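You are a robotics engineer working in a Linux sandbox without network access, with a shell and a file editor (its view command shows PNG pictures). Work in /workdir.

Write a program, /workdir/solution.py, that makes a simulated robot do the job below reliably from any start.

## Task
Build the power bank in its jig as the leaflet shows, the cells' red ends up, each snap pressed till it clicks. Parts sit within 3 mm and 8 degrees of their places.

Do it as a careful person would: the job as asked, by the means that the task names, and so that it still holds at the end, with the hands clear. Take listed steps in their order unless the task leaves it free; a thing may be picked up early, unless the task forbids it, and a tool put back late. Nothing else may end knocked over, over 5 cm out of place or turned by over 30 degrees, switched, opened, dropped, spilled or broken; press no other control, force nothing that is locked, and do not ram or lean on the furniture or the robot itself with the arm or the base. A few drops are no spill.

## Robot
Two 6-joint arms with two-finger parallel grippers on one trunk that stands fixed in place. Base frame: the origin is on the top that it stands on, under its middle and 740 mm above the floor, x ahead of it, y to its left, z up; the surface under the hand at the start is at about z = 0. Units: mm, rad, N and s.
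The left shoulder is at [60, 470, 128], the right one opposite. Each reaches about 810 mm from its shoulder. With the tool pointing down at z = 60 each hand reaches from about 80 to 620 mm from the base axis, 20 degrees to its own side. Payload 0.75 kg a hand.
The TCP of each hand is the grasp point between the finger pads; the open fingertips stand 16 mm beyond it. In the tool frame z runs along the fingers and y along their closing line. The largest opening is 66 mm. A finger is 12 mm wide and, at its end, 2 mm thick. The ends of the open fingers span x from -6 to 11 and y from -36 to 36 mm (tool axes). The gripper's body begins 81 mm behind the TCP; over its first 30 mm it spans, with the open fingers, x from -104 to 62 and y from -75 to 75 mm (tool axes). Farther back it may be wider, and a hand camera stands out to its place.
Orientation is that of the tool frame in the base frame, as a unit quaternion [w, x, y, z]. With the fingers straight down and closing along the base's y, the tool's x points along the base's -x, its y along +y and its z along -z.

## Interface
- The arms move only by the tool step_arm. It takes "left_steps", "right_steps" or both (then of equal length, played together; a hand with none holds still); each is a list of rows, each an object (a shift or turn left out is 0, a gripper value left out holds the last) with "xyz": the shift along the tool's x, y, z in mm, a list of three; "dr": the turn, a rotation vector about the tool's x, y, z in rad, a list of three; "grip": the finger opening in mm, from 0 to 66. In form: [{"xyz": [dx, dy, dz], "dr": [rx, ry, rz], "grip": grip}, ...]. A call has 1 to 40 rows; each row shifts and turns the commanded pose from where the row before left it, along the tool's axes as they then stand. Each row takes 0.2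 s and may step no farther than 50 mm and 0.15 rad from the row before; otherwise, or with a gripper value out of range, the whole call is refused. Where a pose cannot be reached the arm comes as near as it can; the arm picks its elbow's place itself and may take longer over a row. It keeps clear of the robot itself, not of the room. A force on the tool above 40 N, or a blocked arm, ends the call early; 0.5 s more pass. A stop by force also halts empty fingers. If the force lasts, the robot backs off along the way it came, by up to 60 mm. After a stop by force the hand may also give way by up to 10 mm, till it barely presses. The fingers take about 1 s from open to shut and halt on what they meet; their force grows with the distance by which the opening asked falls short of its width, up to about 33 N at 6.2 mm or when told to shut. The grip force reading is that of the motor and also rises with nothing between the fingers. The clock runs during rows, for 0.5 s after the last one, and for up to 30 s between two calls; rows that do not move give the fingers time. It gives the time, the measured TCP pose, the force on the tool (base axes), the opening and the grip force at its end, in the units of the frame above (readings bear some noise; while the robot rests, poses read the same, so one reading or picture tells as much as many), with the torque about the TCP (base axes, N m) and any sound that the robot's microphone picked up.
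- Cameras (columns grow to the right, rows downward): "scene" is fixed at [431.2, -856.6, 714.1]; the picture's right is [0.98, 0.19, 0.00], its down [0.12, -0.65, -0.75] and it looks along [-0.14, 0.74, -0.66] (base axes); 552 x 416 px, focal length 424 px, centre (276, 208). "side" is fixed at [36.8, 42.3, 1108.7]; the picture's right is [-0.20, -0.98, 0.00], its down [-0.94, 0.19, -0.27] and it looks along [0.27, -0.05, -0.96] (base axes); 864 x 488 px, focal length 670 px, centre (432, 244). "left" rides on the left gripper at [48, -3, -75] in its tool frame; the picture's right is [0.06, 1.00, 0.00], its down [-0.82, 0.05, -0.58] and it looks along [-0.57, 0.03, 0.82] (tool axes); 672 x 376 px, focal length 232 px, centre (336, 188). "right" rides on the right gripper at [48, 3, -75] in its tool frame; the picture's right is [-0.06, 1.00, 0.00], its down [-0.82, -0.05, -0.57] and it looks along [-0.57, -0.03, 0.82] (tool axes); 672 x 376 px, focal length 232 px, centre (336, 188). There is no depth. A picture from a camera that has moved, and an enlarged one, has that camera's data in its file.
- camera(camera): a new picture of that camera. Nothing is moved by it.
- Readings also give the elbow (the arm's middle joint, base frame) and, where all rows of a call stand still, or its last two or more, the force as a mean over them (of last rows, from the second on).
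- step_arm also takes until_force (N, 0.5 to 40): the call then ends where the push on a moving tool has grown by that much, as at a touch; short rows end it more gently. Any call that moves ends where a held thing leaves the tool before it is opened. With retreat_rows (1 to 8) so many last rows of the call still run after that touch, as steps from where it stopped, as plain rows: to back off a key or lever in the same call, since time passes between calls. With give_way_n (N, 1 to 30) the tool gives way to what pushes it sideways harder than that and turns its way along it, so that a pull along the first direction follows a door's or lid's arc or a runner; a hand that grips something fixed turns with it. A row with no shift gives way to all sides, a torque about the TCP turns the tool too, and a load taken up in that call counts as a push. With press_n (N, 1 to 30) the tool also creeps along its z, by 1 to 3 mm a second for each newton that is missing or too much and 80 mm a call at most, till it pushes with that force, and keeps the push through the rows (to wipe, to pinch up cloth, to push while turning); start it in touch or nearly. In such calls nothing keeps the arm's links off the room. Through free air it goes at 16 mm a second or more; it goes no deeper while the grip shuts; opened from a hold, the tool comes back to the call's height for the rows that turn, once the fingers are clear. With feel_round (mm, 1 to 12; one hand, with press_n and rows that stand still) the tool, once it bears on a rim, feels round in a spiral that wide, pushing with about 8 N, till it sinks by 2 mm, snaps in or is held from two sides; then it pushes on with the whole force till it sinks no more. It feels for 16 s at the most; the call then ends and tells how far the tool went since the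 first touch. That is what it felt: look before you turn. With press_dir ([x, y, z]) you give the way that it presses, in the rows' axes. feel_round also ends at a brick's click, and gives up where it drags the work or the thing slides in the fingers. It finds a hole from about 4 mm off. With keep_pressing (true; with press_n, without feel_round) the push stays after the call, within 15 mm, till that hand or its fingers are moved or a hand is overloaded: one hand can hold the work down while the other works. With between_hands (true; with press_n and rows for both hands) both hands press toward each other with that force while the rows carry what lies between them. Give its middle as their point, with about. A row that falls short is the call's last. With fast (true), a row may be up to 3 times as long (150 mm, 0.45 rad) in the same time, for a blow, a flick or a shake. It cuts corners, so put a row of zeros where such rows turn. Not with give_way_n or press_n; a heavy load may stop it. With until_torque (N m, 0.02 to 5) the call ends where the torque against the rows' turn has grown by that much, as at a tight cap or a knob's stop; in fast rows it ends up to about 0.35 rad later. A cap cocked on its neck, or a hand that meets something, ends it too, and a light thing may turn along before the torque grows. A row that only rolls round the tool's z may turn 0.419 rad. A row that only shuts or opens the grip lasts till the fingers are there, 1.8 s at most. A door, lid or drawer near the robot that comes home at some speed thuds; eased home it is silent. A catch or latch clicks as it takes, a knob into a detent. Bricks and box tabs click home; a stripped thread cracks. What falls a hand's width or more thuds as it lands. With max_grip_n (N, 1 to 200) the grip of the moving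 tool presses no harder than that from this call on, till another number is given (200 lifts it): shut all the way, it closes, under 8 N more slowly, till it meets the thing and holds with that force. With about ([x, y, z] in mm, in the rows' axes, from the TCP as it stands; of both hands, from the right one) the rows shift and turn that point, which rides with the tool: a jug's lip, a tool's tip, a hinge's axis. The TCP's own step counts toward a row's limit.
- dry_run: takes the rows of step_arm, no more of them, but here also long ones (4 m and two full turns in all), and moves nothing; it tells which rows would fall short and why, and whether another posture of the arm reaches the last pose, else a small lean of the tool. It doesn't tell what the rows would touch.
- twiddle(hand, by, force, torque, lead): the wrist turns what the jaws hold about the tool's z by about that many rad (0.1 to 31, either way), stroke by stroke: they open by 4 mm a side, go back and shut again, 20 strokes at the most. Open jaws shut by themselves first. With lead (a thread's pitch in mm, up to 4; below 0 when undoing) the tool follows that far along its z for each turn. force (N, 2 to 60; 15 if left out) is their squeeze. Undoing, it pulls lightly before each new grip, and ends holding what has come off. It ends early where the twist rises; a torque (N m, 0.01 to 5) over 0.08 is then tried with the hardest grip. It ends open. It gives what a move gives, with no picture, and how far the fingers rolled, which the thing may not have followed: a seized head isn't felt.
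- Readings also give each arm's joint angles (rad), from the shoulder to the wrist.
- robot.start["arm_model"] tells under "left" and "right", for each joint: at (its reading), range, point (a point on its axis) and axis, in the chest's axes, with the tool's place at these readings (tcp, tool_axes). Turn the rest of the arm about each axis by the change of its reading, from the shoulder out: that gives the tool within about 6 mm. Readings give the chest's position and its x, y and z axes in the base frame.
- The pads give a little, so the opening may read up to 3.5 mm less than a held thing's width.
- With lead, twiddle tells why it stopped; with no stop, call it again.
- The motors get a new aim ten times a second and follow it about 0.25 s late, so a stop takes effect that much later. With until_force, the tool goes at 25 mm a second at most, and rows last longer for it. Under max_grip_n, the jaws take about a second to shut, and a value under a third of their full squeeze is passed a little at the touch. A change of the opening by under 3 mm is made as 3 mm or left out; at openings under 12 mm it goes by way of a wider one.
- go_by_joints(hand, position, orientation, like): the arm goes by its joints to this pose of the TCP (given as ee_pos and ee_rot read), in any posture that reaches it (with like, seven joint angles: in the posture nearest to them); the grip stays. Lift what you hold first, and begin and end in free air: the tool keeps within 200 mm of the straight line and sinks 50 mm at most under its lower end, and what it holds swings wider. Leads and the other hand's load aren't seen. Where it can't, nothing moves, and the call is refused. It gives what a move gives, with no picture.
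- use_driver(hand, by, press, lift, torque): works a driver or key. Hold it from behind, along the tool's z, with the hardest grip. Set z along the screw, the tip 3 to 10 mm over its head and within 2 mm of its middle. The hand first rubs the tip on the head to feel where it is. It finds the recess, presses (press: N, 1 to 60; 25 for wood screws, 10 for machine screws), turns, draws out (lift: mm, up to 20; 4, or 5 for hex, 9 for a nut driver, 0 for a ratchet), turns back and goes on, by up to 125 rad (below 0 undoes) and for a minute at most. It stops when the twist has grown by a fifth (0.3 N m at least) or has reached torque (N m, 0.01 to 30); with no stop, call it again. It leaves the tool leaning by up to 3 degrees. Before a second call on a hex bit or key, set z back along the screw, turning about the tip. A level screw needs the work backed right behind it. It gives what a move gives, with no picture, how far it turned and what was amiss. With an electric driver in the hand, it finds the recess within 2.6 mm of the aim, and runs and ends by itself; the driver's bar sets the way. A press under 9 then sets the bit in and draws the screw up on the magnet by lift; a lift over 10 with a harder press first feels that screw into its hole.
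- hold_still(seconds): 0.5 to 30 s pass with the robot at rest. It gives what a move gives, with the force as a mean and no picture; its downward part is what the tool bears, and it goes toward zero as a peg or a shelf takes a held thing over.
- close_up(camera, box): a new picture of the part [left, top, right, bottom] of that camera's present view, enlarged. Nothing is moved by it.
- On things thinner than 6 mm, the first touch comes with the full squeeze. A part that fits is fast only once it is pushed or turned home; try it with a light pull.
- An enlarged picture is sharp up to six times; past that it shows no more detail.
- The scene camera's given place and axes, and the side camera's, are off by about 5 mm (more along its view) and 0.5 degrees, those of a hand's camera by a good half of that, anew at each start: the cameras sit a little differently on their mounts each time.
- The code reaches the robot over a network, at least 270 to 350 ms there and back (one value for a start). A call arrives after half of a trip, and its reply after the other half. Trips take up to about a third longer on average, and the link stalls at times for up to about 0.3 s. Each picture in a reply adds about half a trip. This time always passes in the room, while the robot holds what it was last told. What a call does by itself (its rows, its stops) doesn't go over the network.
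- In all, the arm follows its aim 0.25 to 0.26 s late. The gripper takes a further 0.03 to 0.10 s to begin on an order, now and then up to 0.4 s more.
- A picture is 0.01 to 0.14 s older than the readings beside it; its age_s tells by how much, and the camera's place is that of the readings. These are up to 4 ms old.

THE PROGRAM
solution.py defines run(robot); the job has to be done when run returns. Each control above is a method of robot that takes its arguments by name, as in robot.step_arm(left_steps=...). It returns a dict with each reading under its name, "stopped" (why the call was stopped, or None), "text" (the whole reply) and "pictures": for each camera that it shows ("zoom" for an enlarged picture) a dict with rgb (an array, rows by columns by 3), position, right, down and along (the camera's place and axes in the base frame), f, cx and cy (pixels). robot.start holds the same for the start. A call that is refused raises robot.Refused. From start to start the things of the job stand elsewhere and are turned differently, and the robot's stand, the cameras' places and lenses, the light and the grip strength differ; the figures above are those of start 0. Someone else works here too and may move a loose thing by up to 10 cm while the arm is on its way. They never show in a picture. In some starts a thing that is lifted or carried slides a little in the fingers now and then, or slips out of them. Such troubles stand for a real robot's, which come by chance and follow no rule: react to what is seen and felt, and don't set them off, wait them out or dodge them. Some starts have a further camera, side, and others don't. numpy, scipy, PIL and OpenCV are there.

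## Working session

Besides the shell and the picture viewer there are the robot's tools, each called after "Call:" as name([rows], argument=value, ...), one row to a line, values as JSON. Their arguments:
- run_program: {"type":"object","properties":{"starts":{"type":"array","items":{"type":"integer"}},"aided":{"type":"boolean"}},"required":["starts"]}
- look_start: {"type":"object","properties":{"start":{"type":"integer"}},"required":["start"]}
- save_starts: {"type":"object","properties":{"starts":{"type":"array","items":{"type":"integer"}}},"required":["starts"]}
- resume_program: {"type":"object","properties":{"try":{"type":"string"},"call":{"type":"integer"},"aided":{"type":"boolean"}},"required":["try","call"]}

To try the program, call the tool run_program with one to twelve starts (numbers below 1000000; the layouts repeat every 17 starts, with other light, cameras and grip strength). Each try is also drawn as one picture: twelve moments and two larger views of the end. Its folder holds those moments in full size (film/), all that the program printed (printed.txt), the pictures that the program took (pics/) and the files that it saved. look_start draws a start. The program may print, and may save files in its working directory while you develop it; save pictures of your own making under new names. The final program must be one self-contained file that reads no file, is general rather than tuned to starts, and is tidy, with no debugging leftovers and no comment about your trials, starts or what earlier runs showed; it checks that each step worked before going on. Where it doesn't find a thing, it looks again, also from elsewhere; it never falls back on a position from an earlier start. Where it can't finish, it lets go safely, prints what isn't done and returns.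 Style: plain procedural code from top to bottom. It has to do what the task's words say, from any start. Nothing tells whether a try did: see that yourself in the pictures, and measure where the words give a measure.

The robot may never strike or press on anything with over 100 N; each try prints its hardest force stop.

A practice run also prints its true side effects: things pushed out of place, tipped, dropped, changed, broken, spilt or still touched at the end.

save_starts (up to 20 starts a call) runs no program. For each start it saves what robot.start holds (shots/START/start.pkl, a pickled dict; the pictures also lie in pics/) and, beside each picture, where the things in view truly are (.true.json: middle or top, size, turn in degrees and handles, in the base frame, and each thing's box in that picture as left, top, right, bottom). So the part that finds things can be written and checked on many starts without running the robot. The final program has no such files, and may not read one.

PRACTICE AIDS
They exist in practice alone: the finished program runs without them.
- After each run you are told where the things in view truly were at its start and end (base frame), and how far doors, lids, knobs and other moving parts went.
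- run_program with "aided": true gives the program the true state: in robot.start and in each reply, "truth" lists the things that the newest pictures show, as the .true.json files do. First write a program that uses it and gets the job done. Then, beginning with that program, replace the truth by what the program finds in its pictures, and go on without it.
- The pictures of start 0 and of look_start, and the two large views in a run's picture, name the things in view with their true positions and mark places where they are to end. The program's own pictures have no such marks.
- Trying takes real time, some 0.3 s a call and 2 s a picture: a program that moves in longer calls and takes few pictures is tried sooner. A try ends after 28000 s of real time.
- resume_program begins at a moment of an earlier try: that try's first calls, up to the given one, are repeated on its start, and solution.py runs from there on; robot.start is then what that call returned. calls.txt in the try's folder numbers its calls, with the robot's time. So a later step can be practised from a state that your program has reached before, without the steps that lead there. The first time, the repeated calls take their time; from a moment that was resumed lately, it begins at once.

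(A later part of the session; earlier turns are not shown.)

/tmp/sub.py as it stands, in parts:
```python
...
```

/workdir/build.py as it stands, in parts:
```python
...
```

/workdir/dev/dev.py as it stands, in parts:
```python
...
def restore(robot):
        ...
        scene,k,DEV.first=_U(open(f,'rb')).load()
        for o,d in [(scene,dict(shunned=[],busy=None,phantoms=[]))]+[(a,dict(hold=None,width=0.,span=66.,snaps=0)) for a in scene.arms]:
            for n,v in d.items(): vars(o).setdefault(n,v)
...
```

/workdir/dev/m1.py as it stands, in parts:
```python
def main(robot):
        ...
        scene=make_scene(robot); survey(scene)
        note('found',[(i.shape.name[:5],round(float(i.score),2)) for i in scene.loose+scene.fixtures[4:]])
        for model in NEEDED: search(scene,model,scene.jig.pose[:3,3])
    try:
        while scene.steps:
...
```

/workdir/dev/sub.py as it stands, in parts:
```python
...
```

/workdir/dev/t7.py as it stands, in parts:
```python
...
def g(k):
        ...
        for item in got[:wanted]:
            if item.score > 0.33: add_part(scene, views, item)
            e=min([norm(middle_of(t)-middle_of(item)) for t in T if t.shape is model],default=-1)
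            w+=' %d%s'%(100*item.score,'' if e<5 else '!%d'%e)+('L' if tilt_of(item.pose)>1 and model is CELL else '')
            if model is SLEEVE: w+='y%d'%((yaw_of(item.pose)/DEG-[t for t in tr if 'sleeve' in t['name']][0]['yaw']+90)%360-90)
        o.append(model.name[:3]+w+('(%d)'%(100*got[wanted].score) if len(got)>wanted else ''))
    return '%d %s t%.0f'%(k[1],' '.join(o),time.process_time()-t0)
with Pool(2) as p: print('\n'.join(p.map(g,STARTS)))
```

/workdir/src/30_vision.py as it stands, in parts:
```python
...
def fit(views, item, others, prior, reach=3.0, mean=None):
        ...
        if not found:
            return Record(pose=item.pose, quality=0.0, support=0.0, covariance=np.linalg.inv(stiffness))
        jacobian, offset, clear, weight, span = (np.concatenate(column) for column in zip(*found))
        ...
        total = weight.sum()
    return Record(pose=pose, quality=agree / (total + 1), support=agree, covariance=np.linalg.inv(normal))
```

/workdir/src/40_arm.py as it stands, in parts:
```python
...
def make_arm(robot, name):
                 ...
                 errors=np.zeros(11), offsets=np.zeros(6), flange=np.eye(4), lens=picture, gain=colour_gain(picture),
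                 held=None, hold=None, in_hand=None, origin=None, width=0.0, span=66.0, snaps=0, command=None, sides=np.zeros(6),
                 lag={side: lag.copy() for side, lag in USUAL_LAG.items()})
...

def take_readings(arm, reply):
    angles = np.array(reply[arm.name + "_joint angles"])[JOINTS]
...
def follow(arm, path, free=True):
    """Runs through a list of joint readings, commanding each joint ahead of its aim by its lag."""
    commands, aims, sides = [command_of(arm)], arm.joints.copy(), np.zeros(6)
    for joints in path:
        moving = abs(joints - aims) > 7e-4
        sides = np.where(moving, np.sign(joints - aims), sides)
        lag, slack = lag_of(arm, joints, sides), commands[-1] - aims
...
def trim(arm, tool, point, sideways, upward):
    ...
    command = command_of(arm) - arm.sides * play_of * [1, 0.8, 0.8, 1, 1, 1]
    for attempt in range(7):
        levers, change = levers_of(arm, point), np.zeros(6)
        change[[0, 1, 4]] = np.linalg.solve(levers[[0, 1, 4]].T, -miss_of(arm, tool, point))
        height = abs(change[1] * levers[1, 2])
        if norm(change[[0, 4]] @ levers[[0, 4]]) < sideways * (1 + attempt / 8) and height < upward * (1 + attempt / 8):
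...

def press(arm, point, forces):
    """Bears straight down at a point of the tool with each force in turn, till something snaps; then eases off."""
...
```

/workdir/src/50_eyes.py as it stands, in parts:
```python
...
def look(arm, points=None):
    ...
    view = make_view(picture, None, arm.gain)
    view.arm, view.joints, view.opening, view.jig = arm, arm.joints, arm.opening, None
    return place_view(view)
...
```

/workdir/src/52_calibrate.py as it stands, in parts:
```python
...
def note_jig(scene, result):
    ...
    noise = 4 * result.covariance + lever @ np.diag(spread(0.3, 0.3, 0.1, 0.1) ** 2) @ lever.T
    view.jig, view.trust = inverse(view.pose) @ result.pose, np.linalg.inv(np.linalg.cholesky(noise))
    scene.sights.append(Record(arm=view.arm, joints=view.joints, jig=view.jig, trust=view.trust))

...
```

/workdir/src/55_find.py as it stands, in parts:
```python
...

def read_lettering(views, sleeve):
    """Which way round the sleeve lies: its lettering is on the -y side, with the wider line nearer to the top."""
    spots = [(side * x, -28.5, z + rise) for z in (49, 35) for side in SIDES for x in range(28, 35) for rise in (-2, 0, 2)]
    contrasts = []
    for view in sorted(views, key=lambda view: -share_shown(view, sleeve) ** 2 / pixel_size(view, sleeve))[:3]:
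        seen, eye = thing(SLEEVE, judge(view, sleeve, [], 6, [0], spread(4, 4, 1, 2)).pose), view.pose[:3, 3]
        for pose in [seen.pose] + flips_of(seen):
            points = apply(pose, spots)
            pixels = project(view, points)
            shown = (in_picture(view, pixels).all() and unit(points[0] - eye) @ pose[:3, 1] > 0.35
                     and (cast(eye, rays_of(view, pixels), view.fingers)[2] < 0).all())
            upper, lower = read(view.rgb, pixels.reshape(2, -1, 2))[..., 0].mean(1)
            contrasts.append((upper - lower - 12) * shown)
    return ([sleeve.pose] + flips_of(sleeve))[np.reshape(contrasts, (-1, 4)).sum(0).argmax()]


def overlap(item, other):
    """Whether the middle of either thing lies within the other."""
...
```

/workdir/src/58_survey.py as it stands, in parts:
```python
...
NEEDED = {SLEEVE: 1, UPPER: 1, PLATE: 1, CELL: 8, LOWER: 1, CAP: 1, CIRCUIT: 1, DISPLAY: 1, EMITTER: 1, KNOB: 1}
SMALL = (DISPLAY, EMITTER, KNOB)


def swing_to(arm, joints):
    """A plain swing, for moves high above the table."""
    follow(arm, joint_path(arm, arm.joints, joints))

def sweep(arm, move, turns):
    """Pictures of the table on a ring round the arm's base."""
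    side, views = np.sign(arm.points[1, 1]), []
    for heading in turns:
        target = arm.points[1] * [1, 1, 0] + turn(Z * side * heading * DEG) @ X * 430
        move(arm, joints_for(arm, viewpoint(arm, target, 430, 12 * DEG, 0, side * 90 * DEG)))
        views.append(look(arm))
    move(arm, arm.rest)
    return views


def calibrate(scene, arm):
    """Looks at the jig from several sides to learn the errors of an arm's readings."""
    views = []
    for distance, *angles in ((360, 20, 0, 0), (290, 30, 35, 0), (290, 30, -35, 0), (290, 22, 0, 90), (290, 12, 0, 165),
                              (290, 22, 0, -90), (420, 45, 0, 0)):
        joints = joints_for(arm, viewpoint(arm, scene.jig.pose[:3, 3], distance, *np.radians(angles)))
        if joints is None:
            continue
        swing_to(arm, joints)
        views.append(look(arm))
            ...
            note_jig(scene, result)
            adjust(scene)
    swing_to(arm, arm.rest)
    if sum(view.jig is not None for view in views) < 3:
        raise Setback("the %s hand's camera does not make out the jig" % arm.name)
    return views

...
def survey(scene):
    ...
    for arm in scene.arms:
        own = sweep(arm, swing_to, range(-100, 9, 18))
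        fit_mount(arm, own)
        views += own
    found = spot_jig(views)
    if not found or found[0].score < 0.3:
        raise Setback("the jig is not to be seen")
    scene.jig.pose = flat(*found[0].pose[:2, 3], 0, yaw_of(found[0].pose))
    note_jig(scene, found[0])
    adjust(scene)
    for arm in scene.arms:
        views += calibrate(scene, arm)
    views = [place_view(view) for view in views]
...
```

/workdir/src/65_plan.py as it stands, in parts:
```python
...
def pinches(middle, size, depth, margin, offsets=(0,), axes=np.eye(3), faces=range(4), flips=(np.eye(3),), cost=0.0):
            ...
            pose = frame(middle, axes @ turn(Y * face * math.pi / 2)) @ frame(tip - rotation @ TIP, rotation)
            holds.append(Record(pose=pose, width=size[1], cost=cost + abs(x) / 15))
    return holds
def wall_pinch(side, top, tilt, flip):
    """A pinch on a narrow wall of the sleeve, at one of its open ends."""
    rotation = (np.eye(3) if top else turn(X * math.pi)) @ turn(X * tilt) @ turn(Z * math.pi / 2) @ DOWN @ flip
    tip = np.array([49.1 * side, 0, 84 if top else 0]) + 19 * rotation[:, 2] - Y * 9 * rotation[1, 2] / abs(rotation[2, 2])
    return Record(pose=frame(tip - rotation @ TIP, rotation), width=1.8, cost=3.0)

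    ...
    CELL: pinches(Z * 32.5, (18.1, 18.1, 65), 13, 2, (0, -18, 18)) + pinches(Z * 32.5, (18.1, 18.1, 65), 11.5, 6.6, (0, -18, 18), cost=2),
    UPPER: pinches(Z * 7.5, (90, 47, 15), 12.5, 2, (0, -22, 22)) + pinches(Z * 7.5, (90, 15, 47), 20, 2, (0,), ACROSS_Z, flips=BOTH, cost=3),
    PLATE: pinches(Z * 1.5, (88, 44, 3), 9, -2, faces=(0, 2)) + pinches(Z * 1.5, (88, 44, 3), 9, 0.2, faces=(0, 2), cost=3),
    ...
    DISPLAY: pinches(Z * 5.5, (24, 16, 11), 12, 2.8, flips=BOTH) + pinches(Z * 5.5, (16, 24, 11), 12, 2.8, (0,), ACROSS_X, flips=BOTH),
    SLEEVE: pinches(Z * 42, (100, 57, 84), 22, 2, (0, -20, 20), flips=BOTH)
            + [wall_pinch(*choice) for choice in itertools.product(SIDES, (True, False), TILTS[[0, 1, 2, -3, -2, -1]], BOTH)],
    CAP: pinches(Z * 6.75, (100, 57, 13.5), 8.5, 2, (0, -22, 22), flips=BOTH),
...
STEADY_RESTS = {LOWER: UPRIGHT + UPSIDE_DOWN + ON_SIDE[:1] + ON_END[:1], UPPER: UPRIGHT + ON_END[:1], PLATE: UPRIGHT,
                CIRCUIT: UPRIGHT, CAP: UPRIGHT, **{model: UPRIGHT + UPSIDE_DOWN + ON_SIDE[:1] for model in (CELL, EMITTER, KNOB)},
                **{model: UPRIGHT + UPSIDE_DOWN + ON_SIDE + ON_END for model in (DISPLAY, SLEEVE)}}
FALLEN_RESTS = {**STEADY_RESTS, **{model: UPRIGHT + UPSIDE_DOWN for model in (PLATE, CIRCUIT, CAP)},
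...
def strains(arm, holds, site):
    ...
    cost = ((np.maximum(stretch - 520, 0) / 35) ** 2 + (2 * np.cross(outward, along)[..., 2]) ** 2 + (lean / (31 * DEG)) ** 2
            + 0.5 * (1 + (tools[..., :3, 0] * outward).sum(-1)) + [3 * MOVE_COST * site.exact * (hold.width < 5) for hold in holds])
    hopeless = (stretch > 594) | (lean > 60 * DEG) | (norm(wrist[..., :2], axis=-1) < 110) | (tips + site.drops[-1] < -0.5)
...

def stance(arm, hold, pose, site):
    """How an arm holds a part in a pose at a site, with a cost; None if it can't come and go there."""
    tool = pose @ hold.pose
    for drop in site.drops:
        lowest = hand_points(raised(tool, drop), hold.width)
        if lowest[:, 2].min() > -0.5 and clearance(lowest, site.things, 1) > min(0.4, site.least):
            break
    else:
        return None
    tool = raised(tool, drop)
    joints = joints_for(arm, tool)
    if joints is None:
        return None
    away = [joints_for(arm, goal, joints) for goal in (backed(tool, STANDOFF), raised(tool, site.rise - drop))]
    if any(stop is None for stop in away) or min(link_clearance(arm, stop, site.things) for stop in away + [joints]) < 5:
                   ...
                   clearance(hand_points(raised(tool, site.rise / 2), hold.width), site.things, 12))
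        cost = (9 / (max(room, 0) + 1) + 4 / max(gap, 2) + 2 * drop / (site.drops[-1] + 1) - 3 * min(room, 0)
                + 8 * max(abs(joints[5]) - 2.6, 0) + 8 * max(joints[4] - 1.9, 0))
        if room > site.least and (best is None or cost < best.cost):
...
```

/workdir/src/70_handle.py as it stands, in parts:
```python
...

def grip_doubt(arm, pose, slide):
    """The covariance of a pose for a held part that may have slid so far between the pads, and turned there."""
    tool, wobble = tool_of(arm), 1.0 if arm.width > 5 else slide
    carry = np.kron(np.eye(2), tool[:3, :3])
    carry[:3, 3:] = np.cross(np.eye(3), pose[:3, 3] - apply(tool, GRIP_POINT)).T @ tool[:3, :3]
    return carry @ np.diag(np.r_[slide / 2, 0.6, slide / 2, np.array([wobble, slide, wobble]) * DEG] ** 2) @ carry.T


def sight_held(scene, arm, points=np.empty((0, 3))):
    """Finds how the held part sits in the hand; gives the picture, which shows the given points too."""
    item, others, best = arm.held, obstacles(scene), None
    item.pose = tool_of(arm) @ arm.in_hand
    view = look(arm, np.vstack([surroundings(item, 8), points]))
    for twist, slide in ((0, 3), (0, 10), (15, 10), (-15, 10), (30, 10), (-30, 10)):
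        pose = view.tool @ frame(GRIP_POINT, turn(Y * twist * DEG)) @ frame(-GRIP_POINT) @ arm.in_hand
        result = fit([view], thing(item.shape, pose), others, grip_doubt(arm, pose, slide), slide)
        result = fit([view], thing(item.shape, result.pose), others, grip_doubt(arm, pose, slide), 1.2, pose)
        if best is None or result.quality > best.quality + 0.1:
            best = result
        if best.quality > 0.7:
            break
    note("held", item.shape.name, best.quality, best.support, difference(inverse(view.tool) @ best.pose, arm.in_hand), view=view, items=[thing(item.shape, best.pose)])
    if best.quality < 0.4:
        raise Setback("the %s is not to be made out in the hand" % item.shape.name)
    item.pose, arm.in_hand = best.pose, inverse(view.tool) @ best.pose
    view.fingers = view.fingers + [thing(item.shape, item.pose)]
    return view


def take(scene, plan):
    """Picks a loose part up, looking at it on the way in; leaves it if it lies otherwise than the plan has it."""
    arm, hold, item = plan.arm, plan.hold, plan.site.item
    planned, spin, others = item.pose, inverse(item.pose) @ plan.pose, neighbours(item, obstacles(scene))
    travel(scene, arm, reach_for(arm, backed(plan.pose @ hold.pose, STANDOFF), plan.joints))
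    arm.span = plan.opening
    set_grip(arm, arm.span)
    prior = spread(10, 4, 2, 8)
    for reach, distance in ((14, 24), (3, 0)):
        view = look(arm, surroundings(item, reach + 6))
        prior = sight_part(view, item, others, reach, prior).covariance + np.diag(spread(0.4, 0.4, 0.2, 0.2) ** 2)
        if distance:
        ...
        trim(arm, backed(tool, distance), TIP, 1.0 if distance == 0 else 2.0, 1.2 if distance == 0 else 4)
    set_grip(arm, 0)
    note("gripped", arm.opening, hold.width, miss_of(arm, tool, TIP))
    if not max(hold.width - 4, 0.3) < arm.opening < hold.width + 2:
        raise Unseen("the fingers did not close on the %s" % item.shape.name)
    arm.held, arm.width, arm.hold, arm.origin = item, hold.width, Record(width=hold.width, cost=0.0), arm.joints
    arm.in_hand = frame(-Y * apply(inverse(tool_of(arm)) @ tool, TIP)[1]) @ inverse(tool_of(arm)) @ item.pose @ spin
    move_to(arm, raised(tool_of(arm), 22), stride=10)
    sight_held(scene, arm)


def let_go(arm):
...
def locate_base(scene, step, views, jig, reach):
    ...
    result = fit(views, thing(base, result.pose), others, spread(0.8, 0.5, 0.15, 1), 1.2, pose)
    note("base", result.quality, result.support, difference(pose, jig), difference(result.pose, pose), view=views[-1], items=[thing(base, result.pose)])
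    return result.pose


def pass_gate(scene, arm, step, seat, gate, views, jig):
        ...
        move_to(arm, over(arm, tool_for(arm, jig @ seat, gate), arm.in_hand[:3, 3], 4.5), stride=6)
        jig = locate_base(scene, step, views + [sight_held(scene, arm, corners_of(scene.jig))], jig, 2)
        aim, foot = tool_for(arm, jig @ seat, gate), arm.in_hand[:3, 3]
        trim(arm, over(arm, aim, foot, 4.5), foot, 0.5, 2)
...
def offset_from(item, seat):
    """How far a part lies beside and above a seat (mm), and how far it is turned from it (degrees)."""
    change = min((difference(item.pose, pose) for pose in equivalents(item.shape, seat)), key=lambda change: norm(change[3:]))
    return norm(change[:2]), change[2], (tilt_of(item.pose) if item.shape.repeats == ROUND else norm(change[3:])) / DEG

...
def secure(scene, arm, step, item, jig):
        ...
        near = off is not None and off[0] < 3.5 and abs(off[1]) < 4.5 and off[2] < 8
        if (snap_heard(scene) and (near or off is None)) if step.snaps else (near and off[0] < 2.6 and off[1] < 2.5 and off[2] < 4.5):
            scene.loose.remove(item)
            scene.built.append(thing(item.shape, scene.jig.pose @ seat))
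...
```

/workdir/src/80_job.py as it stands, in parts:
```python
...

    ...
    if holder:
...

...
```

```bash
cd /workdir && python3 - <<'E'
exec(open('dev/sub.py').read())
P='src/65_plan.py'
sub(P,"holds.append(Record(pose=pose, width=size[1], cost=cost + abs(x) / 15))","holds.append(Record(pose=pose, width=size[1], cost=cost + abs(x) / 15, weak=False))")
sub(P,"turn(X * tilt) @ turn(Z * math.pi / 2) @ DOWN @ flip","turn(X * tilt * DEG) @ turn(Z * math.pi / 2) @ DOWN @ flip")
sub(P,"+ 19 * rotation[:, 2] - Y * 9 * rotation[1, 2] / abs(rotation[2, 2])\n    return Record(pose=frame(tip - rotation @ TIP, rotation), width=1.8, cost=3.0)",
 "+ 16 * rotation[:, 2] + Y * 6 * np.sign(rotation[1, 2])\n    return Record(pose=frame(tip - rotation @ TIP, rotation), width=1.8, cost=3.0, weak=True)")
sub(P,"""    SLEEVE: pinches(Z * 42, (100, 57, 84), 22, 2, (0, -20, 20), flips=BOTH)
            + [wall_pinch(*choice) for choice in itertools.product(SIDES, (True, False), TILTS[[0, 1, 2, -3, -2, -1]], BOTH)],""",
"""    SLEEVE: pinches(Z * 42, (100, 57, 84), 22, 2, (0, -20, 20))
            + [wall_pinch(side, top, tilt, flip) for side in SIDES for top in (True, False)
               for flip, tilts in zip(BOTH, ((34, 45, 56), (34, 44))) for tilt in tilts],""")
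sub(P,"pinches(Z * 7.5, (90, 15, 47), 20, 2, (0,), ACROSS_Z, flips=BOTH, cost=3)","pinches(Z * 7.5, (90, 15, 47), 20, 2, (0,), ACROSS_Z, (0, 2), BOTH, 3)")
sub(P,"""                CIRCUIT: UPRIGHT, CAP: UPRIGHT, **{model: UPRIGHT + UPSIDE_DOWN + ON_SIDE[:1] for model in (CELL, EMITTER, KNOB)},
                **{model: UPRIGHT + UPSIDE_DOWN + ON_SIDE + ON_END for model in (DISPLAY, SLEEVE)}}""",
"""                CIRCUIT: UPRIGHT, CAP: UPRIGHT, **{model: UPRIGHT + UPSIDE_DOWN + ON_SIDE[:1] for model in (CELL, EMITTER, KNOB)},
                DISPLAY: UPRIGHT + UPSIDE_DOWN + ON_SIDE + ON_END, SLEEVE: UPRIGHT + UPSIDE_DOWN + ON_SIDE[:1] + ON_END[:1]}""")
sub(P,"[3 * MOVE_COST * site.exact * (hold.width < 5) for hold in holds]","[4 * MOVE_COST * site.exact * hold.weak for hold in holds]")
sub(P,'''def stance(arm, hold, pose, site):
    """How an arm holds a part in a pose at a site, with a cost; None if it can't come and go there."""
    tool = pose @ hold.pose
    for drop in site.drops:
        lowest = hand_points(raised(tool, drop), hold.width)
        if lowest[:, 2].min() > -0.5 and clearance(lowest, site.things, 1) > min(0.4, site.least):
            break
    else:
        return None
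    tool = raised(tool, drop)
    joints = joints_for(arm, tool)
    if joints is None:
        return None
''','''def crowding(room, drop, site):
    return 9 / (max(room, 0) + 1) - 6 * min(room, 0) + 2 * drop / (site.drops[-1] + 1)


def stance(arm, hold, pose, site):
    """How an arm holds a part in a pose at a site, with a cost; None if it can't come and go there."""
    lowest, rooms = hand_points(pose @ hold.pose, hold.width + 2 * site.gaps[-1]), []
    while len(rooms) < len(site.drops) and max(rooms, default=0) < 2.5:
        rooms.append(clearance(lowest + Z * site.drops[len(rooms)], site.things, 2.5))
    room, drop = min(zip(rooms, site.drops), key=lambda choice: crowding(*choice, site))
    tool = raised(pose @ hold.pose, drop)
    joints = joints_for(arm, tool) if room > site.least and lowest[:, 2].min() + drop > -0.5 else None
    if joints is None:
        return None
''')
sub(P,'''        cost = (9 / (max(room, 0) + 1) + 4 / max(gap, 2) + 2 * drop / (site.drops[-1] + 1) - 3 * min(room, 0)
                + 8 * max(abs(joints[5]) - 2.6, 0) + 8 * max(joints[4] - 1.9, 0))''',
'''        cost = crowding(room, drop, site) + 4 / max(gap, 2) + 8 * max(abs(joints[5]) - 2.6, 0) + 8 * max(joints[4] - 1.9, 0)''')

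F='src/55_find.py'
s=open(F).read(); a=s.index('def read_lettering'); b=s.index('def overlap')
s=s[:a]+'''def read_lettering(views, sleeve):
    """Which way up the sleeve is: of the two lines of lettering on a wide side, the longer is nearer to the top."""
    spots = [(side * x, -28.5, z + rise) for z in (49, 35) for side in SIDES for x in range(28, 35) for rise in (-2, 0, 2)]
    lead = 0.0
    for view in sorted(views, key=lambda view: -share_shown(view, sleeve) ** 2 / pixel_size(view, sleeve))[:3]:
        eye = view.pose[:3, 3]
        for pose in equivalents(SLEEVE, judge(view, sleeve, [], 6, [0], spread(4, 4, 1, 2)).pose):
            points = apply(pose, spots)
            pixels = project(view, points)
            if (in_picture(view, pixels).all() and unit(points[0] - eye) @ pose[:3, 1] > 0.35
                    and (cast(eye, rays_of(view, pixels), view.fingers)[2] < 0).all()):
                lead += read(view.rgb, pixels.reshape(2, -1, 2))[..., 0].mean(1) @ [1, -1]
    note("lettering", lead)
    return sleeve.pose if lead > -12 else flips_of(sleeve)[0]


'''+s[b:]
open(F,'w').write(s)

A='src/40_arm.py'
sub(A,"""    for attempt in range(7):
        levers, change""","""    for attempt in range(7):
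        if norm(arm.reply[arm.name + "_force"]) > 19:
            return ease_off(arm)
        levers, change""")
sub(A,'''def press(arm, point, forces):''','''def ease_off(arm):
    command_of(arm)
    send(arm, [slack_of(arm)])
    arm.sides = np.zeros(6)


def press(arm, point, forces):''')
sub(A,'''            break
    command_of(arm)
    send(arm, [slack_of(arm)])
    arm.sides = np.zeros(6)''','''            break
    ease_off(arm)''')
sub(A,"held=None, hold=None, in_hand=None,","held=None, hold=None, in_hand=None, bite=0.0,")

H='src/70_handle.py'
s=open(H).read(); a=s.index('def grip_doubt'); b=s.index('def take')
s=s[:a]+'''def grip_doubt(arm, pose, slide):
    """The covariance of a pose for a held part that may have slid so far between the pads, and turned there."""
    tool, wobble = tool_of(arm), 0.7 if arm.width > 5 else slide
    carry = np.kron(np.eye(2), tool[:3, :3])
    carry[:3, 3:] = np.cross(np.eye(3), pose[:3, 3] - apply(tool, GRIP_POINT)).T @ tool[:3, :3]
    return carry @ np.diag(np.r_[slide / 2, 0.6, slide / 2, np.array([wobble, slide ** 2 / 16, wobble]) * DEG] ** 2) @ carry.T


def bite_of(arm):
    """How far the held part reaches in between the fingers."""
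    start = TIP - 60 * Z + Y * (arm.width / 2 - 0.9)
    return 60 - min(cast(start + X * x, Z[None], [thing(arm.held.shape, arm.in_hand)])[0][0] for x in (-3, 0, 3))


def sight_held(scene, arm):
    """Finds how the held part sits in the hand, and whether it is still held well."""
    item, others, best = arm.held, obstacles(scene), None
    item.pose = tool_of(arm) @ arm.in_hand
    view = look(arm, surroundings(item, 8))
    down = unit(-view.tool[2, :3] * [1, 0, 1])
    guesses = [(0 * Z, 0, 3), (0 * Z, 0, 8), (6 * down, 0, 5), (12 * down, 0, 5), (8 * Z, 0, 5)]
    for shift, twist, slide in guesses + [(0 * Z, twist, 10) for twist in (15, -15, 30, -30)]:
        pose = view.tool @ frame(GRIP_POINT + shift, turn(Y * twist * DEG)) @ frame(-GRIP_POINT) @ arm.in_hand
        result = fit([view], thing(item.shape, pose), others, grip_doubt(arm, pose, slide), slide)
        result = fit([view], thing(item.shape, result.pose), others, grip_doubt(arm, pose, slide), 1.2, pose)
        if best is None or result.quality > max(best.quality + 0.1, 0.55):
            best = result
        if best.quality > 0.7:
            break
    note("held", item.shape.name, best.quality, best.support, difference(inverse(view.tool) @ best.pose, arm.in_hand), bite_of(arm), view=view, items=[thing(item.shape, best.pose)])
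    if best.quality < 0.4:
        raise Setback("the %s is not to be made out in the hand" % item.shape.name)
    item.pose, arm.in_hand = best.pose, inverse(view.tool) @ best.pose
    if not arm.hold.weak and bite_of(arm) < min(0.5 * arm.bite - 0.5, 5):
        arm.hold.weak = True
        raise Setback("the %s has slid to the fingertips" % item.shape.name)


def look_past(scene, arm):
    """A picture of the work, past the held part."""
    view = look(arm, corners_of(scene.jig))
    view.fingers = view.fingers + [thing(arm.held.shape, view.tool @ arm.in_hand)]
    return view


'''+s[b:]
open(H,'w').write(s)
sub(H,'''    set_grip(arm, 0)
    note("gripped", arm.opening, hold.width, miss_of(arm, tool, TIP))
''','''    if norm(miss_of(arm, tool, TIP)) > 4:
        raise Unseen("the fingers do not get round the %s" % item.shape.name)
    set_grip(arm, hold.width - 8.5 if hold.width > 22 else 0)
    note("gripped", arm.opening, hold.width, miss_of(arm, tool, TIP), arm.reply[arm.name + "_gripper_force"])
''')
sub(H,"Record(width=hold.width, cost=0.0), arm.joints","Record(width=hold.width, cost=0.0, weak=hold.weak), arm.joints")
sub(H,'''    move_to(arm, raised(tool_of(arm), 22), stride=10)
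''','''    arm.bite = bite_of(arm)
    move_to(arm, raised(tool_of(arm), 22), stride=10)
''')
sub(H,'''    note("base", result.quality, result.support, difference(pose, jig), difference(result.pose, pose), view=views[-1], items=[thing(base, result.pose)])
''','''    note("base", result.quality, result.support, difference(pose, jig), difference(result.pose, pose), view=views[-1], items=[thing(base, result.pose)])
    if result.quality < 0.3 and result.expected > 60:
        raise Setback("the %s is not in its place" % step.base.name)
''')
V='src/30_vision.py'
sub(V,"quality=0.0, support=0.0, cov","quality=0.0, support=0.0, expected=0.0, cov")
sub(V,"support=agree, cov","support=agree, expected=total, cov")
sub(H,'''        jig = locate_base(scene, step, views + [sight_held(scene, arm, corners_of(scene.jig))], jig, 2)
''','''        sight_held(scene, arm)
        jig = locate_base(scene, step, views + [look_past(scene, arm)], jig, 2)
''')
sub(H,'''    for side in SIDES if item.shape.radius > 36 else ():''','''    sight_held(scene, arm)
    for side in SIDES if item.shape.radius > 36 else ():''')
sub(H,'''            views.append(sight_held(scene, arm, corners_of(scene.jig)))
    move_to(arm, tool_for(arm, plan.pose, step.rise))
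    views.append(sight_held(scene, arm, corners_of(scene.jig)))
''','''            views.append(look_past(scene, arm))
    move_to(arm, tool_for(arm, plan.pose, step.rise))
    views.append(look_past(scene, arm))
''')
sub(H,'''    if plan.drop == 0 and not arm.snaps:
''','''    if miss_of(arm, tool_for(arm, jig @ seat), arm.in_hand[:3, 3])[2] > plan.drop + 6:
        raise Setback("the %s does not go down" % item.shape.name)
    if plan.drop == 0 and not arm.snaps and item.shape is not CELL and tool_of(arm)[2, 2] < -0.75:
''')
sub(H,'''    change = min((difference(item.pose, pose) for pose in equivalents(item.shape, seat)), key=lambda change: norm(change[3:]))
    return norm(change[:2]), change[2], (tilt_of(item.pose) if item.shape.repeats == ROUND else norm(change[3:])) / DEG''',
'''    shift = middle_of(item) - apply(seat, item.shape.middle)
    angle = min(norm(difference(item.pose, pose)[3:]) for pose in equivalents(item.shape, seat))
    return norm(shift[:2]), shift[2], (tilt_of(item.pose) if item.shape.repeats == ROUND else angle) / DEG''')
sub(H,'''        if (snap_heard(scene) and (near or off is None)) if step.snaps else (near and off[0] < 2.6 and off[1] < 2.5 and off[2] < 4.5):
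''','''        if step.snaps:
            home = snap_heard(scene) and (off is None or off[0] < 6 and off[2] < 15)
        else:
            home = near and off[0] < 2.6 and off[1] < 2.5 and off[2] < 4.5
        if home:
''')
J='src/80_job.py'
sub(J,'''    """After a setback: puts a held part back if that happened before, and looks anew for one that is not held."""
    step, item, holder = steps[0], scene.busy, holder_of(scene)
    if holder and not repeated:
        return''','''    """After a setback: looks anew for a part that is not held. A held one is tried again, then taken afresh, then put back."""
    step, item, holder = steps[0], scene.busy, holder_of(scene)
    if holder and in_hand < 4:
        holder.hold.weak |= in_hand > 1
        return''')
sub(J,"def recover(scene, steps, setback, repeated):","def recover(scene, steps, setback, in_hand):")
sub(J,"recover(scene, steps, earlier, in_hand > 1)","recover(scene, steps, earlier, in_hand)")
E
grep -h " base " runs/021*/notes.txt | awk '{q=$3; s=$4; t=(q>0? s/q:0); if (q<0.5) print FILENAME, $1, q, s, int(t)}' | head -5; for d in runs/021*; do grep " base " $d/notes.txt | awk -v d=$d '{q=$3; s=$4; t=(q>0? s/q:0); if (q<0.5) printf "%s:%s/%d ", $1, q, t}' | cut -c1-300; echo " $d"; done
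```

```text
- 393 0.02 2.89 144
- 434 0.32 40.09 125
- 437 0.26 63.35 243
- 446 0.28 62.49 223
- 454 0.27 61.15 226
393:0.02/144 434:0.32/125 437:0.26/243 446:0.28/223 454:0.27/226 460:0.25/208 467:0.28/217 474:0.12/123 477:0.22/208 486:0.24/219 498:0.25/216 503:0.26/231 508:0.23/233 541:0.11/81 544:0.12/228 553:0.13/224 560:0.13/218 569:0.10/203 576:0.11/229 609:0.26/118 612:0.28/204 620:0.28/204 627:0.28/191 63
 runs/021_start34
419:0.00/0 673:0.00/0 687:0.00/0 
 runs/021_start35
403:0.23/347 406:0.23/372 417:0.00/0 470:0.30/67 473:0.33/64 483:0.00/0 517:0.09/253 520:0.09/254 534:0.00/0 
 runs/021_start36
387:0.00/0 
 runs/021_start38
404:0.00/0 642:0.00/0 
 runs/021_start39
361:0.00/0 460:0.44/437 475:0.44/378 571:0.19/71 574:0.14/70 580:0.13/89 587:0.18/74 596:0.17/72 604:0.18/70 613:0.14/70 626:0.16/81 629:0.21/80 636:0.19/80 682:0.00/0 
 runs/021_start41
326:0.00/0 423:0.00/0 621:0.00/0 
 runs/021_start43
334:0.00/0 551:0.00/0 
 runs/021_start47
335:0.00/0 387:0.48/342 
 runs/021_start48
324:0.00/0 698:0.00/0 747:0.00/0 
 runs/021_start49
```

```bash
cd /workdir && python3 - <<'E'
exec(open('dev/sub.py').read())
sub('src/70_handle.py',"return 60 - min(cast(start + X * x, Z[None], [thing(arm.held.shape, arm.in_hand)])[0][0] for x in (-3, 0, 3))","return 60 - min(60, *[cast(start + X * x, Z[None], [thing(arm.held.shape, arm.in_hand)])[0][0] for x in (-3, 0, 3)])")
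sub('dev/dev.py',"dict(hold=None,width=0.,span=66.,snaps=0)","dict(hold=None,width=0.,span=66.,snaps=0,bite=0.)")
E
cat > dev/m2.py <<'E'
def main(robot):
    scene,first=restore(robot); scene.steps=[STEPS[k] for k in scene.todo]
    item=scene.built[-1]; step=[s for s in STEPS if s.model is item.shape][0]
    for a in scene.arms: a.snaps=0
    press_home(scene,item,step.spot,HARD); print(item.shape.name,[a.snaps for a in scene.arms])
E
python3 build.py dev m2; python3 dev/names.py; grep "checkpoint step \(1\|9\|10\|11\) " runs/021_start47*/notes.txt
```

```text
undefined []
unused ['survey', 'make_scene', 'do_step', 'finish', 'checkpoint', 'run'] dup ['_m', 'TRAY', '_rec']
95 === checkpoint step 1 call 95 t 210.80 cpu 30
306 === checkpoint step 9 call 306 t 575.30 cpu 49
336 === checkpoint step 10 call 336 t 627.10 cpu 51
365 === checkpoint step 11 call 365 t 677.60 cpu 54
```

Call:
resume_program(try="021_start47", call=95, aided=true)

```text
start 47: the program ran to its end; ended at 238 s after 16 calls; force stops 1, the hardest at 47 N; side effects: none; picture: runs/022_start47/film.png
truly, at the start (base frame, mm): round cell middle [527.0, 254.0, 33.0], turned -50.0 degrees; round cell middle [87.0, 168.0, 33.0], turned -136.0 degrees; round cell middle [409.0, -148.0, 33.0], turned -146.0 degrees; round cell middle [187.0, -78.0, 33.0], turned -95.0 degrees; round cell middle [436.0, 155.0, 33.0], turned -96.0 degrees; round cell middle [269.0, -213.0, 12.0], turned -154.0 degrees; round cell middle [340.0, 56.0, 33.0], turned -173.0 degrees; round cell middle [175.0, -11.0, 33.0], turned -165.0 degrees; lower cell spacer middle [386.0, -20.0, 13.0], turned 95.0 degrees; upper cell spacer middle [346.0, 285.0, 11.0], turned -2.0 degrees; contact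 plate middle [314.0, -286.0, 14.0], turned -87.0 degrees; charging circuit middle [361.0, -218.0, 10.0], turned -4.0 degrees; charge display middle [239.0, -258.0, 18.0], turned -87.0 degrees; torch emitter middle [242.0, -308.0, 18.0], turned -87.0 degrees; blue sleeve middle [496.0, -481.0, 28.0], turned -13.0 degrees; top cap middle [112.0, -197.0, 8.0], turned -89.0 degrees
truly, at the end (base frame, mm): round cell middle [527.0, 254.0, 33.0], turned -50.0 degrees; round cell middle [87.0, 168.0, 33.0], turned -136.0 degrees; round cell middle [409.0, -148.0, 33.0], turned -146.0 degrees; round cell middle [187.0, -78.0, 33.0], turned -95.0 degrees; round cell middle [436.0, 155.0, 33.0], turned -96.0 degrees; round cell middle [269.0, -213.0, 12.0], turned -154.0 degrees; round cell middle [340.0, 56.0, 33.0], turned -173.0 degrees; round cell middle [175.0, -11.0, 33.0], turned -165.0 degrees; lower cell spacer middle [264.0, -100.0, 23.0], turned 90.0 degrees; upper cell spacer middle [346.0, 285.0, 11.0], turned -2.0 degrees; contact plate middle [314.0, -286.0, 14.0], turned -87.0 degrees; charging circuit middle [361.0, -218.0, 10.0], turned -4.0 degrees; charge display middle [239.0, -258.0, 18.0], turned -87.0 degrees; torch emitter middle [242.0, -308.0, 18.0], turned -87.0 degrees; blue sleeve middle [496.0, -481.0, 28.0], turned -13.0 degrees; top cap middle [112.0, -197.0, 8.0], turned -89.0 degrees
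lower spacer [0, 0]
wall 24 cpu 3
```

Call:
resume_program(try="021_start47", call=336, aided=true)

```text
start 47: the program ran to its end; ended at 660 s after 16 calls; force stops 1, the hardest at 40 N; side effects: none; picture: runs/023_start47/film.png
truly, at the start (base frame, mm): round cell middle [527.0, 254.0, 33.0], turned -50.0 degrees; round cell middle [87.0, 168.0, 33.0], turned -136.0 degrees; round cell middle [409.0, -148.0, 33.0], turned -146.0 degrees; round cell middle [187.0, -78.0, 33.0], turned -95.0 degrees; round cell middle [436.0, 155.0, 33.0], turned -96.0 degrees; round cell middle [269.0, -213.0, 12.0], turned -154.0 degrees; round cell middle [340.0, 56.0, 33.0], turned -173.0 degrees; round cell middle [175.0, -11.0, 33.0], turned -165.0 degrees; lower cell spacer middle [386.0, -20.0, 13.0], turned 95.0 degrees; upper cell spacer middle [346.0, 285.0, 11.0], turned -2.0 degrees; contact plate middle [314.0, -286.0, 14.0], turned -87.0 degrees; charging circuit middle [361.0, -218.0, 10.0], turned -4.0 degrees; charge display middle [239.0, -258.0, 18.0], turned -87.0 degrees; torch emitter middle [242.0, -308.0, 18.0], turned -87.0 degrees; blue sleeve middle [496.0, -481.0, 28.0], turned -13.0 degrees; top cap middle [112.0, -197.0, 8.0], turned -89.0 degrees
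truly, at the end (base frame, mm): round cell middle [275.0, -90.0, 42.0], turned -56.0 degrees; round cell middle [275.0, -68.0, 42.0], turned -62.0 degrees; round cell middle [254.0, -111.0, 42.0], turned -101.0 degrees; round cell middle [254.0, -68.0, 42.0], turned -115.0 degrees; round cell middle [275.0, -111.0, 42.0], turned -98.0 degrees; round cell middle [276.0, -133.0, 42.0], turned 124.0 degrees; round cell middle [254.0, -133.0, 42.0], turned -145.0 degrees; round cell middle [254.0, -90.0, 42.0], turned -148.0 degrees; lower cell spacer middle [265.0, -101.0, 23.0], turned 91.0 degrees; upper cell spacer middle [264.0, -101.0, 74.0], turned -89.0 degrees; contact plate middle [314.0, -286.0, 14.0], turned -87.0 degrees; charging circuit middle [361.0, -218.0, 10.0], turned -4.0 degrees; charge display middle [239.0, -258.0, 18.0], turned -87.0 degrees; torch emitter middle [242.0, -308.0, 18.0], turned -87.0 degrees; blue sleeve middle [496.0, -481.0, 28.0], turned -13.0 degrees; top cap middle [112.0, -197.0, 8.0], turned -89.0 degrees
upper spacer [0, 0]
wall 50 cpu 4
```

Call:
resume_program(try="021_start47", call=365, aided=true)

```text
start 47: the program ran to its end; ended at 704 s after 16 calls; force stops 1, the hardest at 41 N; side effects: none; picture: runs/024_start47/film.png
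truly, at the start (base frame, mm): round cell middle [527.0, 254.0, 33.0], turned -50.0 degrees; round cell middle [87.0, 168.0, 33.0], turned -136.0 degrees; round cell middle [409.0, -148.0, 33.0], turned -146.0 degrees; round cell middle [187.0, -78.0, 33.0], turned -95.0 degrees; round cell middle [436.0, 155.0, 33.0], turned -96.0 degrees; round cell middle [269.0, -213.0, 12.0], turned -154.0 degrees; round cell middle [340.0, 56.0, 33.0], turned -173.0 degrees; round cell middle [175.0, -11.0, 33.0], turned -165.0 degrees; lower cell spacer middle [386.0, -20.0, 13.0], turned 95.0 degrees; upper cell spacer middle [346.0, 285.0, 11.0], turned -2.0 degrees; contact plate middle [314.0, -286.0, 14.0], turned -87.0 degrees; charging circuit middle [361.0, -218.0, 10.0], turned -4.0 degrees; charge display middle [239.0, -258.0, 18.0], turned -87.0 degrees; torch emitter middle [242.0, -308.0, 18.0], turned -87.0 degrees; blue sleeve middle [496.0, -481.0, 28.0], turned -13.0 degrees; top cap middle [112.0, -197.0, 8.0], turned -89.0 degrees
truly, at the end (base frame, mm): round cell middle [275.0, -68.0, 42.0], turned -62.0 degrees; round cell middle [253.0, -68.0, 42.0], turned -115.0 degrees; round cell middle [276.0, -133.0, 42.0], turned 124.0 degrees; round cell middle [254.0, -133.0, 42.0], turned -145.0 degrees; lower cell spacer middle [265.0, -101.0, 23.0], turned 91.0 degrees; upper cell spacer middle [264.0, -101.0, 74.0], turned -89.0 degrees; contact plate middle [264.0, -101.0, 80.0], turned -89.0 degrees; charging circuit middle [361.0, -218.0, 10.0], turned -4.0 degrees; charge display middle [239.0, -258.0, 18.0], turned -87.0 degrees; torch emitter middle [242.0, -308.0, 18.0], turned -87.0 degrees; blue sleeve middle [496.0, -481.0, 28.0], turned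 -13.0 degrees; top cap middle [112.0, -197.0, 8.0], turned -89.0 degrees; power knob middle [244.0, -352.0, 16.0], turned -87.0 degrees; bottom cap middle [265.0, -100.0, 13.0], turned -90.0 degrees; cell stand middle [255.0, 135.0, 9.0], turned -90.0 degrees; electronics board middle [282.0, -346.0, 6.0], turned -87.0 degrees
contact plate [0, 0]
wall 74 cpu 3
```

```bash
cd /workdir && python3 - <<'E'
exec(open('dev/sub.py').read())
S='src/58_survey.py'
sub(S,'''def sweep(arm, move, turns):
    """Pictures of the table on a ring round the arm's base."""
    side, views = np.sign(arm.points[1, 1]), []
    for heading in turns:
        target = arm.points[1] * [1, 1, 0] + turn(Z * side * heading * DEG) @ X * 430
        move(arm, joints_for(arm, viewpoint(arm, target, 430, 12 * DEG, 0, side * 90 * DEG)))
        views.append(look(arm))
    move(arm, arm.rest)
    return views
''','''def sweep(arm, radius, lean):
    """Pictures of the table on a ring round the arm's base."""
    side, views = np.sign(arm.points[1, 1]), []
    for heading in range(-100, 9, 18):
        target = arm.points[1] * [1, 1, 0] + turn(Z * side * heading * DEG) @ X * radius
        swing_to(arm, reach_for(arm, viewpoint(arm, target, 430, lean * DEG, 0, side * 90 * DEG)))
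        views.append(look(arm))
    swing_to(arm, arm.rest)
    return views


def find_jig(scene, views):
    """Finds the jig in the pictures, or else in further ones from other rings."""
    found = spot_jig(views)
    for arm, (radius, lean) in itertools.product(scene.arms, ((540, 28), (340, 0))):
        if not found or found[0].score < 0.3:
            found = spot_jig(sweep(arm, radius, lean))
    if not found or found[0].score < 0.3:
        raise Setback("the jig is not to be seen")
    scene.jig.pose = flat(*found[0].pose[:2, 3], 0, yaw_of(found[0].pose))
    note_jig(scene, found[0])
    adjust(scene)
''')
sub(S,'''    views = []
    for distance, *angles in ((360, 20, 0, 0), (290, 30, 35, 0), (290, 30, -35, 0), (290, 22, 0, 90), (290, 12, 0, 165),
                              (290, 22, 0, -90), (420, 45, 0, 0)):
        joints = joints_for(arm, viewpoint(arm, scene.jig.pose[:3, 3], distance, *np.radians(angles)))
        if joints is None:
            continue
''','''    views, good = [], 0
    for number, (distance, *angles) in enumerate(JIG_VIEWS + SPARE_JIG_VIEWS):
        joints = joints_for(arm, viewpoint(arm, scene.jig.pose[:3, 3], distance, *np.radians(angles)))
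        if joints is None or number >= len(JIG_VIEWS) and good >= 6:
            continue
''')
sub(S,'''            adjust(scene)
    swing_to(arm, arm.rest)
    if sum(view.jig is not None for view in views) < 3:''','''            adjust(scene)
            good += 1
    swing_to(arm, arm.rest)
    note("calibrated", arm.name, good, len(views), arm.errors[:6] / DEG / DEG * np.r_[DEG, DEG, DEG, 1, 1, 1] * np.r_[1, 1, 1, DEG * DEG, DEG * DEG, DEG * DEG])
    if good < 3:''')
sub(S,'''SMALL = (DISPLAY, EMITTER, KNOB)
''','''SMALL = (DISPLAY, EMITTER, KNOB)
# distance, lean, swing and roll of the camera
JIG_VIEWS = [(360, 20, 0, 0), (290, 30, 35, 0), (290, 30, -35, 0), (290, 22, 0, 90), (290, 12, 0, 165), (290, 22, 0, -90), (420, 45, 0, 0)]
SPARE_JIG_VIEWS = [(330, 32, 0, 160), (330, 35, 20, 60), (330, 35, -20, -60), (300, 38, 0, 0)]
''')
sub(S,"own = sweep(arm, swing_to, range(-100, 9, 18))","own = sweep(arm, 430, 12)")
sub(S,'''    found = spot_jig(views)
    if not found or found[0].score < 0.3:
        raise Setback("the jig is not to be seen")
    scene.jig.pose = flat(*found[0].pose[:2, 3], 0, yaw_of(found[0].pose))
    note_jig(scene, found[0])
    adjust(scene)
    for arm in scene.arms:
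        views += calibrate''','''    find_jig(scene, views)
    for arm in scene.arms:
        views += calibrate''')
sub(S,'''                add_part(scene, views, item)


# -----''','''                add_part(scene, views, item)
    note("found", [(i.shape.name[:5], round(float(i.score), 2)) for i in scene.loose + scene.fixtures[4:]])
    for model in NEEDED:
        search(scene, model, scene.jig.pose[:3, 3])


# -----''')
sub(S,"arm.errors[:6] / DEG / DEG * np.r_[DEG, DEG, DEG, 1, 1, 1] * np.r_[1, 1, 1, DEG * DEG, DEG * DEG, DEG * DEG]","arm.errors / DEG * np.r_[[1] * 6, [DEG] * 3, 1, 1]")
sub('src/50_eyes.py',"view.arm, view.joints, view.opening, view.jig = arm, arm.joints, arm.opening, None","view.arm, view.joints, view.opening = arm, arm.joints, arm.opening")
sub('src/52_calibrate.py','''    view.jig, view.trust = inverse(view.pose) @ result.pose, np.linalg.inv(np.linalg.cholesky(noise))
    scene.sights.append(Record(arm=view.arm, joints=view.joints, jig=view.jig, trust=view.trust))''','''    scene.sights.append(Record(arm=view.arm, joints=view.joints, jig=inverse(view.pose) @ result.pose,
                               trust=np.linalg.inv(np.linalg.cholesky(noise))))''')
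J='src/80_job.py'
s=open(J).read(); s=s[:s.index('def finish')]+'''def finish(scene):
    """Leaves nothing in the hands, and takes them clear of the work."""
    for arm in scene.arms:
        try:
            if arm.held is not None:
                put_back(scene, arm)
        except Setback as setback:
            print("While putting a part back:", setback)
    for arm in scene.arms * 2:
        try:
            clear_hands(scene)
            if abs(arm.joints - arm.rest).max() > 0.2:
                travel(scene, arm, arm.rest)
        except Setback as setback:
            print("While drawing back:", setback)


def run(robot):
    scene = make_scene(robot)
    try:
        survey(scene)
        while scene.steps:
            do_step(scene)
        print("The power bank is built.")
    except Setback as setback:
        print("Stopped, because %s. Not put in: %s." % (setback, ", ".join(step.model.name for step in scene.steps)))
    finish(scene)
'''
open(J,'w').write(s)
sub('dev/m1.py',"""        note('found',[(i.shape.name[:5],round(float(i.score),2)) for i in scene.loose+scene.fixtures[4:]])
        for model in NEEDED: search(scene,model,scene.jig.pose[:3,3])
""","")
E
python3 build.py dev m1; python3 dev/names.py; cat dev/t7.py | head -20; df -h /workdir | tail -1; du -sh runs ck
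```

```text
undefined []
unused ['run', 'run'] dup ['run', 'TRAY', '_m', '_rec']
exec(open('/workdir/dev/s0.py').read())
from multiprocessing import Pool
def note(*a,**k): pass
def g(k):
    A,views,tr,jig,scene=scene_of(k); scene.arms=list(A.values()); scene.built=[]; scene.phantoms=[]; scene.jig=scene.fixtures[0]; t0=time.process_time(); o=[]
    for a in scene.arms: a.held=None
    T=[true_thing(t) for t in tr if t['name']!='electronics board']
    for model, wanted in NEEDED.items():
        rotations = ON_SIDE[:1] if model is SLEEVE else UPRIGHT + ON_SIDE[:1] if model is CELL else UPRIGHT
        rests = [raised(resting(model, rotation), 10 if model in SMALL + (PLATE,) else 0) for rotation in rotations]
        got=sightings(scene, views, model, rests, wanted); w=''
        for item in got[:wanted]:
            if item.score > 0.33: add_part(scene, views, item)
            e=min([norm(middle_of(t)-middle_of(item)) for t in T if t.shape is model],default=-1)
            w+=' %d%s'%(100*item.score,'' if e<5 else '!%d'%e)+('L' if tilt_of(item.pose)>1 and model is CELL else '')
            if model is SLEEVE: w+='y%d'%((yaw_of(item.pose)/DEG-[t for t in tr if 'sleeve' in t['name']][0]['yaw']+90)%360-90)
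        o.append(model.name[:3]+w+('(%d)'%(100*got[wanted].score) if len(got)>wanted else ''))
    return '%d %s t%.0f'%(k[1],' '.join(o),time.process_time()-t0)
with Pool(2) as p: print('\n'.join(p.map(g,STARTS)))
/dev/vda        252G  4.3G   77G   6% /
2.3G	runs
228M	ck
```

```bash
cd /workdir && export OPENBLAS_NUM_THREADS=1; time python3 dev/t7.py
```

```text
17 sle 82!7y0 upp 75!5 con 58 cel 84 84 83 82 82 81 80 70 low 88 top 85!5 cha 74!5 cha 81(21) tor 75(26) red 61 t11
18 sle 81!5y180 upp 81 con 59!5 cel 84 84 84 83 82 77 77 75 low 81 top 89 cha 79 cha 70 tor 71(24) red 51(6) t11
19 sle 80!8y179 upp 83 con 56!7 cel 87!5 87!6 87!6L 85!5 85!6 85!5 84 83!5(27) low 85!6 top 84!9 cha 78!8 cha 73!6(49) tor 70!9(31) red 43(0) t14
20 sle 83!5y0 upp 66!8 con 57 cel 85!5 82 81 81 78 75 75!5 71(0) low 84 top 90!5 cha 85 cha 82 tor 70(0) red 49(7) t11
21 sle 81y0 upp 76!5 con 59 cel 89 86!7 84 83 82 80 79 78(10) low 86 top 90 cha 81 cha 79(53) tor 72(19) red 41(3) t13
22 sle 77!9y0 upp 77 con 56!9 cel 82!7 82!5 81!6 81 78!5 78!5 78!6 76!6 low 90!5 top 83!7 cha 79!8 cha 83!9(54) tor 70!8(8) red 51(0) t12
23 sle 78y179 upp 80!6 con 53 cel 86 86!5 85 83 80!5 79 78!5 77!6 low 88 top 86 cha 71 cha 46!360(43) tor 69(19) red 58 t12
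24 sle 80y180 upp 81!5 con 57 cel 88 86 86 86 84 83 83 81!5 low 79(26) top 90 cha 80 cha 83!5 tor 71(40) red 59 t11
25 sle 83y180 upp 76 con 61!5 cel 87 85 84 84 83 82 79 75 low 84 top 77 cha 85 cha 80!7 tor 72(10) red 43(0) t10
26 sle 80y179 upp 78!5 con 57 cel 86L 83 83 82!5 81 80 78 72!5(18) low 84 top 88 cha 82 cha 80(34) tor 74(14) red 37(5) t15
27 sle 78!6y179 upp 81 con 63!6 cel 87 86 86 86!5 85 84 77!5 76 low 86 top 89 cha 83 cha 74(47) tor 61(2) red 50(5) t12
28 sle 76!7y180 upp 81 con 61 cel 88 86 85 84 83 82 82!7 80!5 low 83 top 81 cha 78 cha 81!5(7) tor 70 red 56 t10
29 sle 79!5y179 upp 83!7 con 60!5 cel 86!5 86!7 86!7 83!5 82!6 81!6 80!5 76!7 low 79!8 top 82!7 cha 77!6 cha 80!6(14) tor 67!6 red 41(5) t10
30 sle 72y179 upp 76 con 58 cel 81 81 81 80 75 75!10L 73 70(24) low 88 top 85!5 cha 76 cha 72(46) tor 67(7) red 30(0) t14
31 sle 75!7y0 upp 81 con 60 cel 84 84!5 84 82 81 80 79 78 low 79 top 88 cha 81!5 cha 70!14 tor 79(4) red 54 t10
33 sle 82!8y179 upp 85!10 con 59!5 cel 89!8 85!9 85!10 84!9 84!6 83!7 82!8 80!10 low 81!11 top 84!5 cha 83 cha 73!7 tor 73!6(0) red 61 t11
real	1m37.989s
user	3m9.137s
sys	0m1.834s
```

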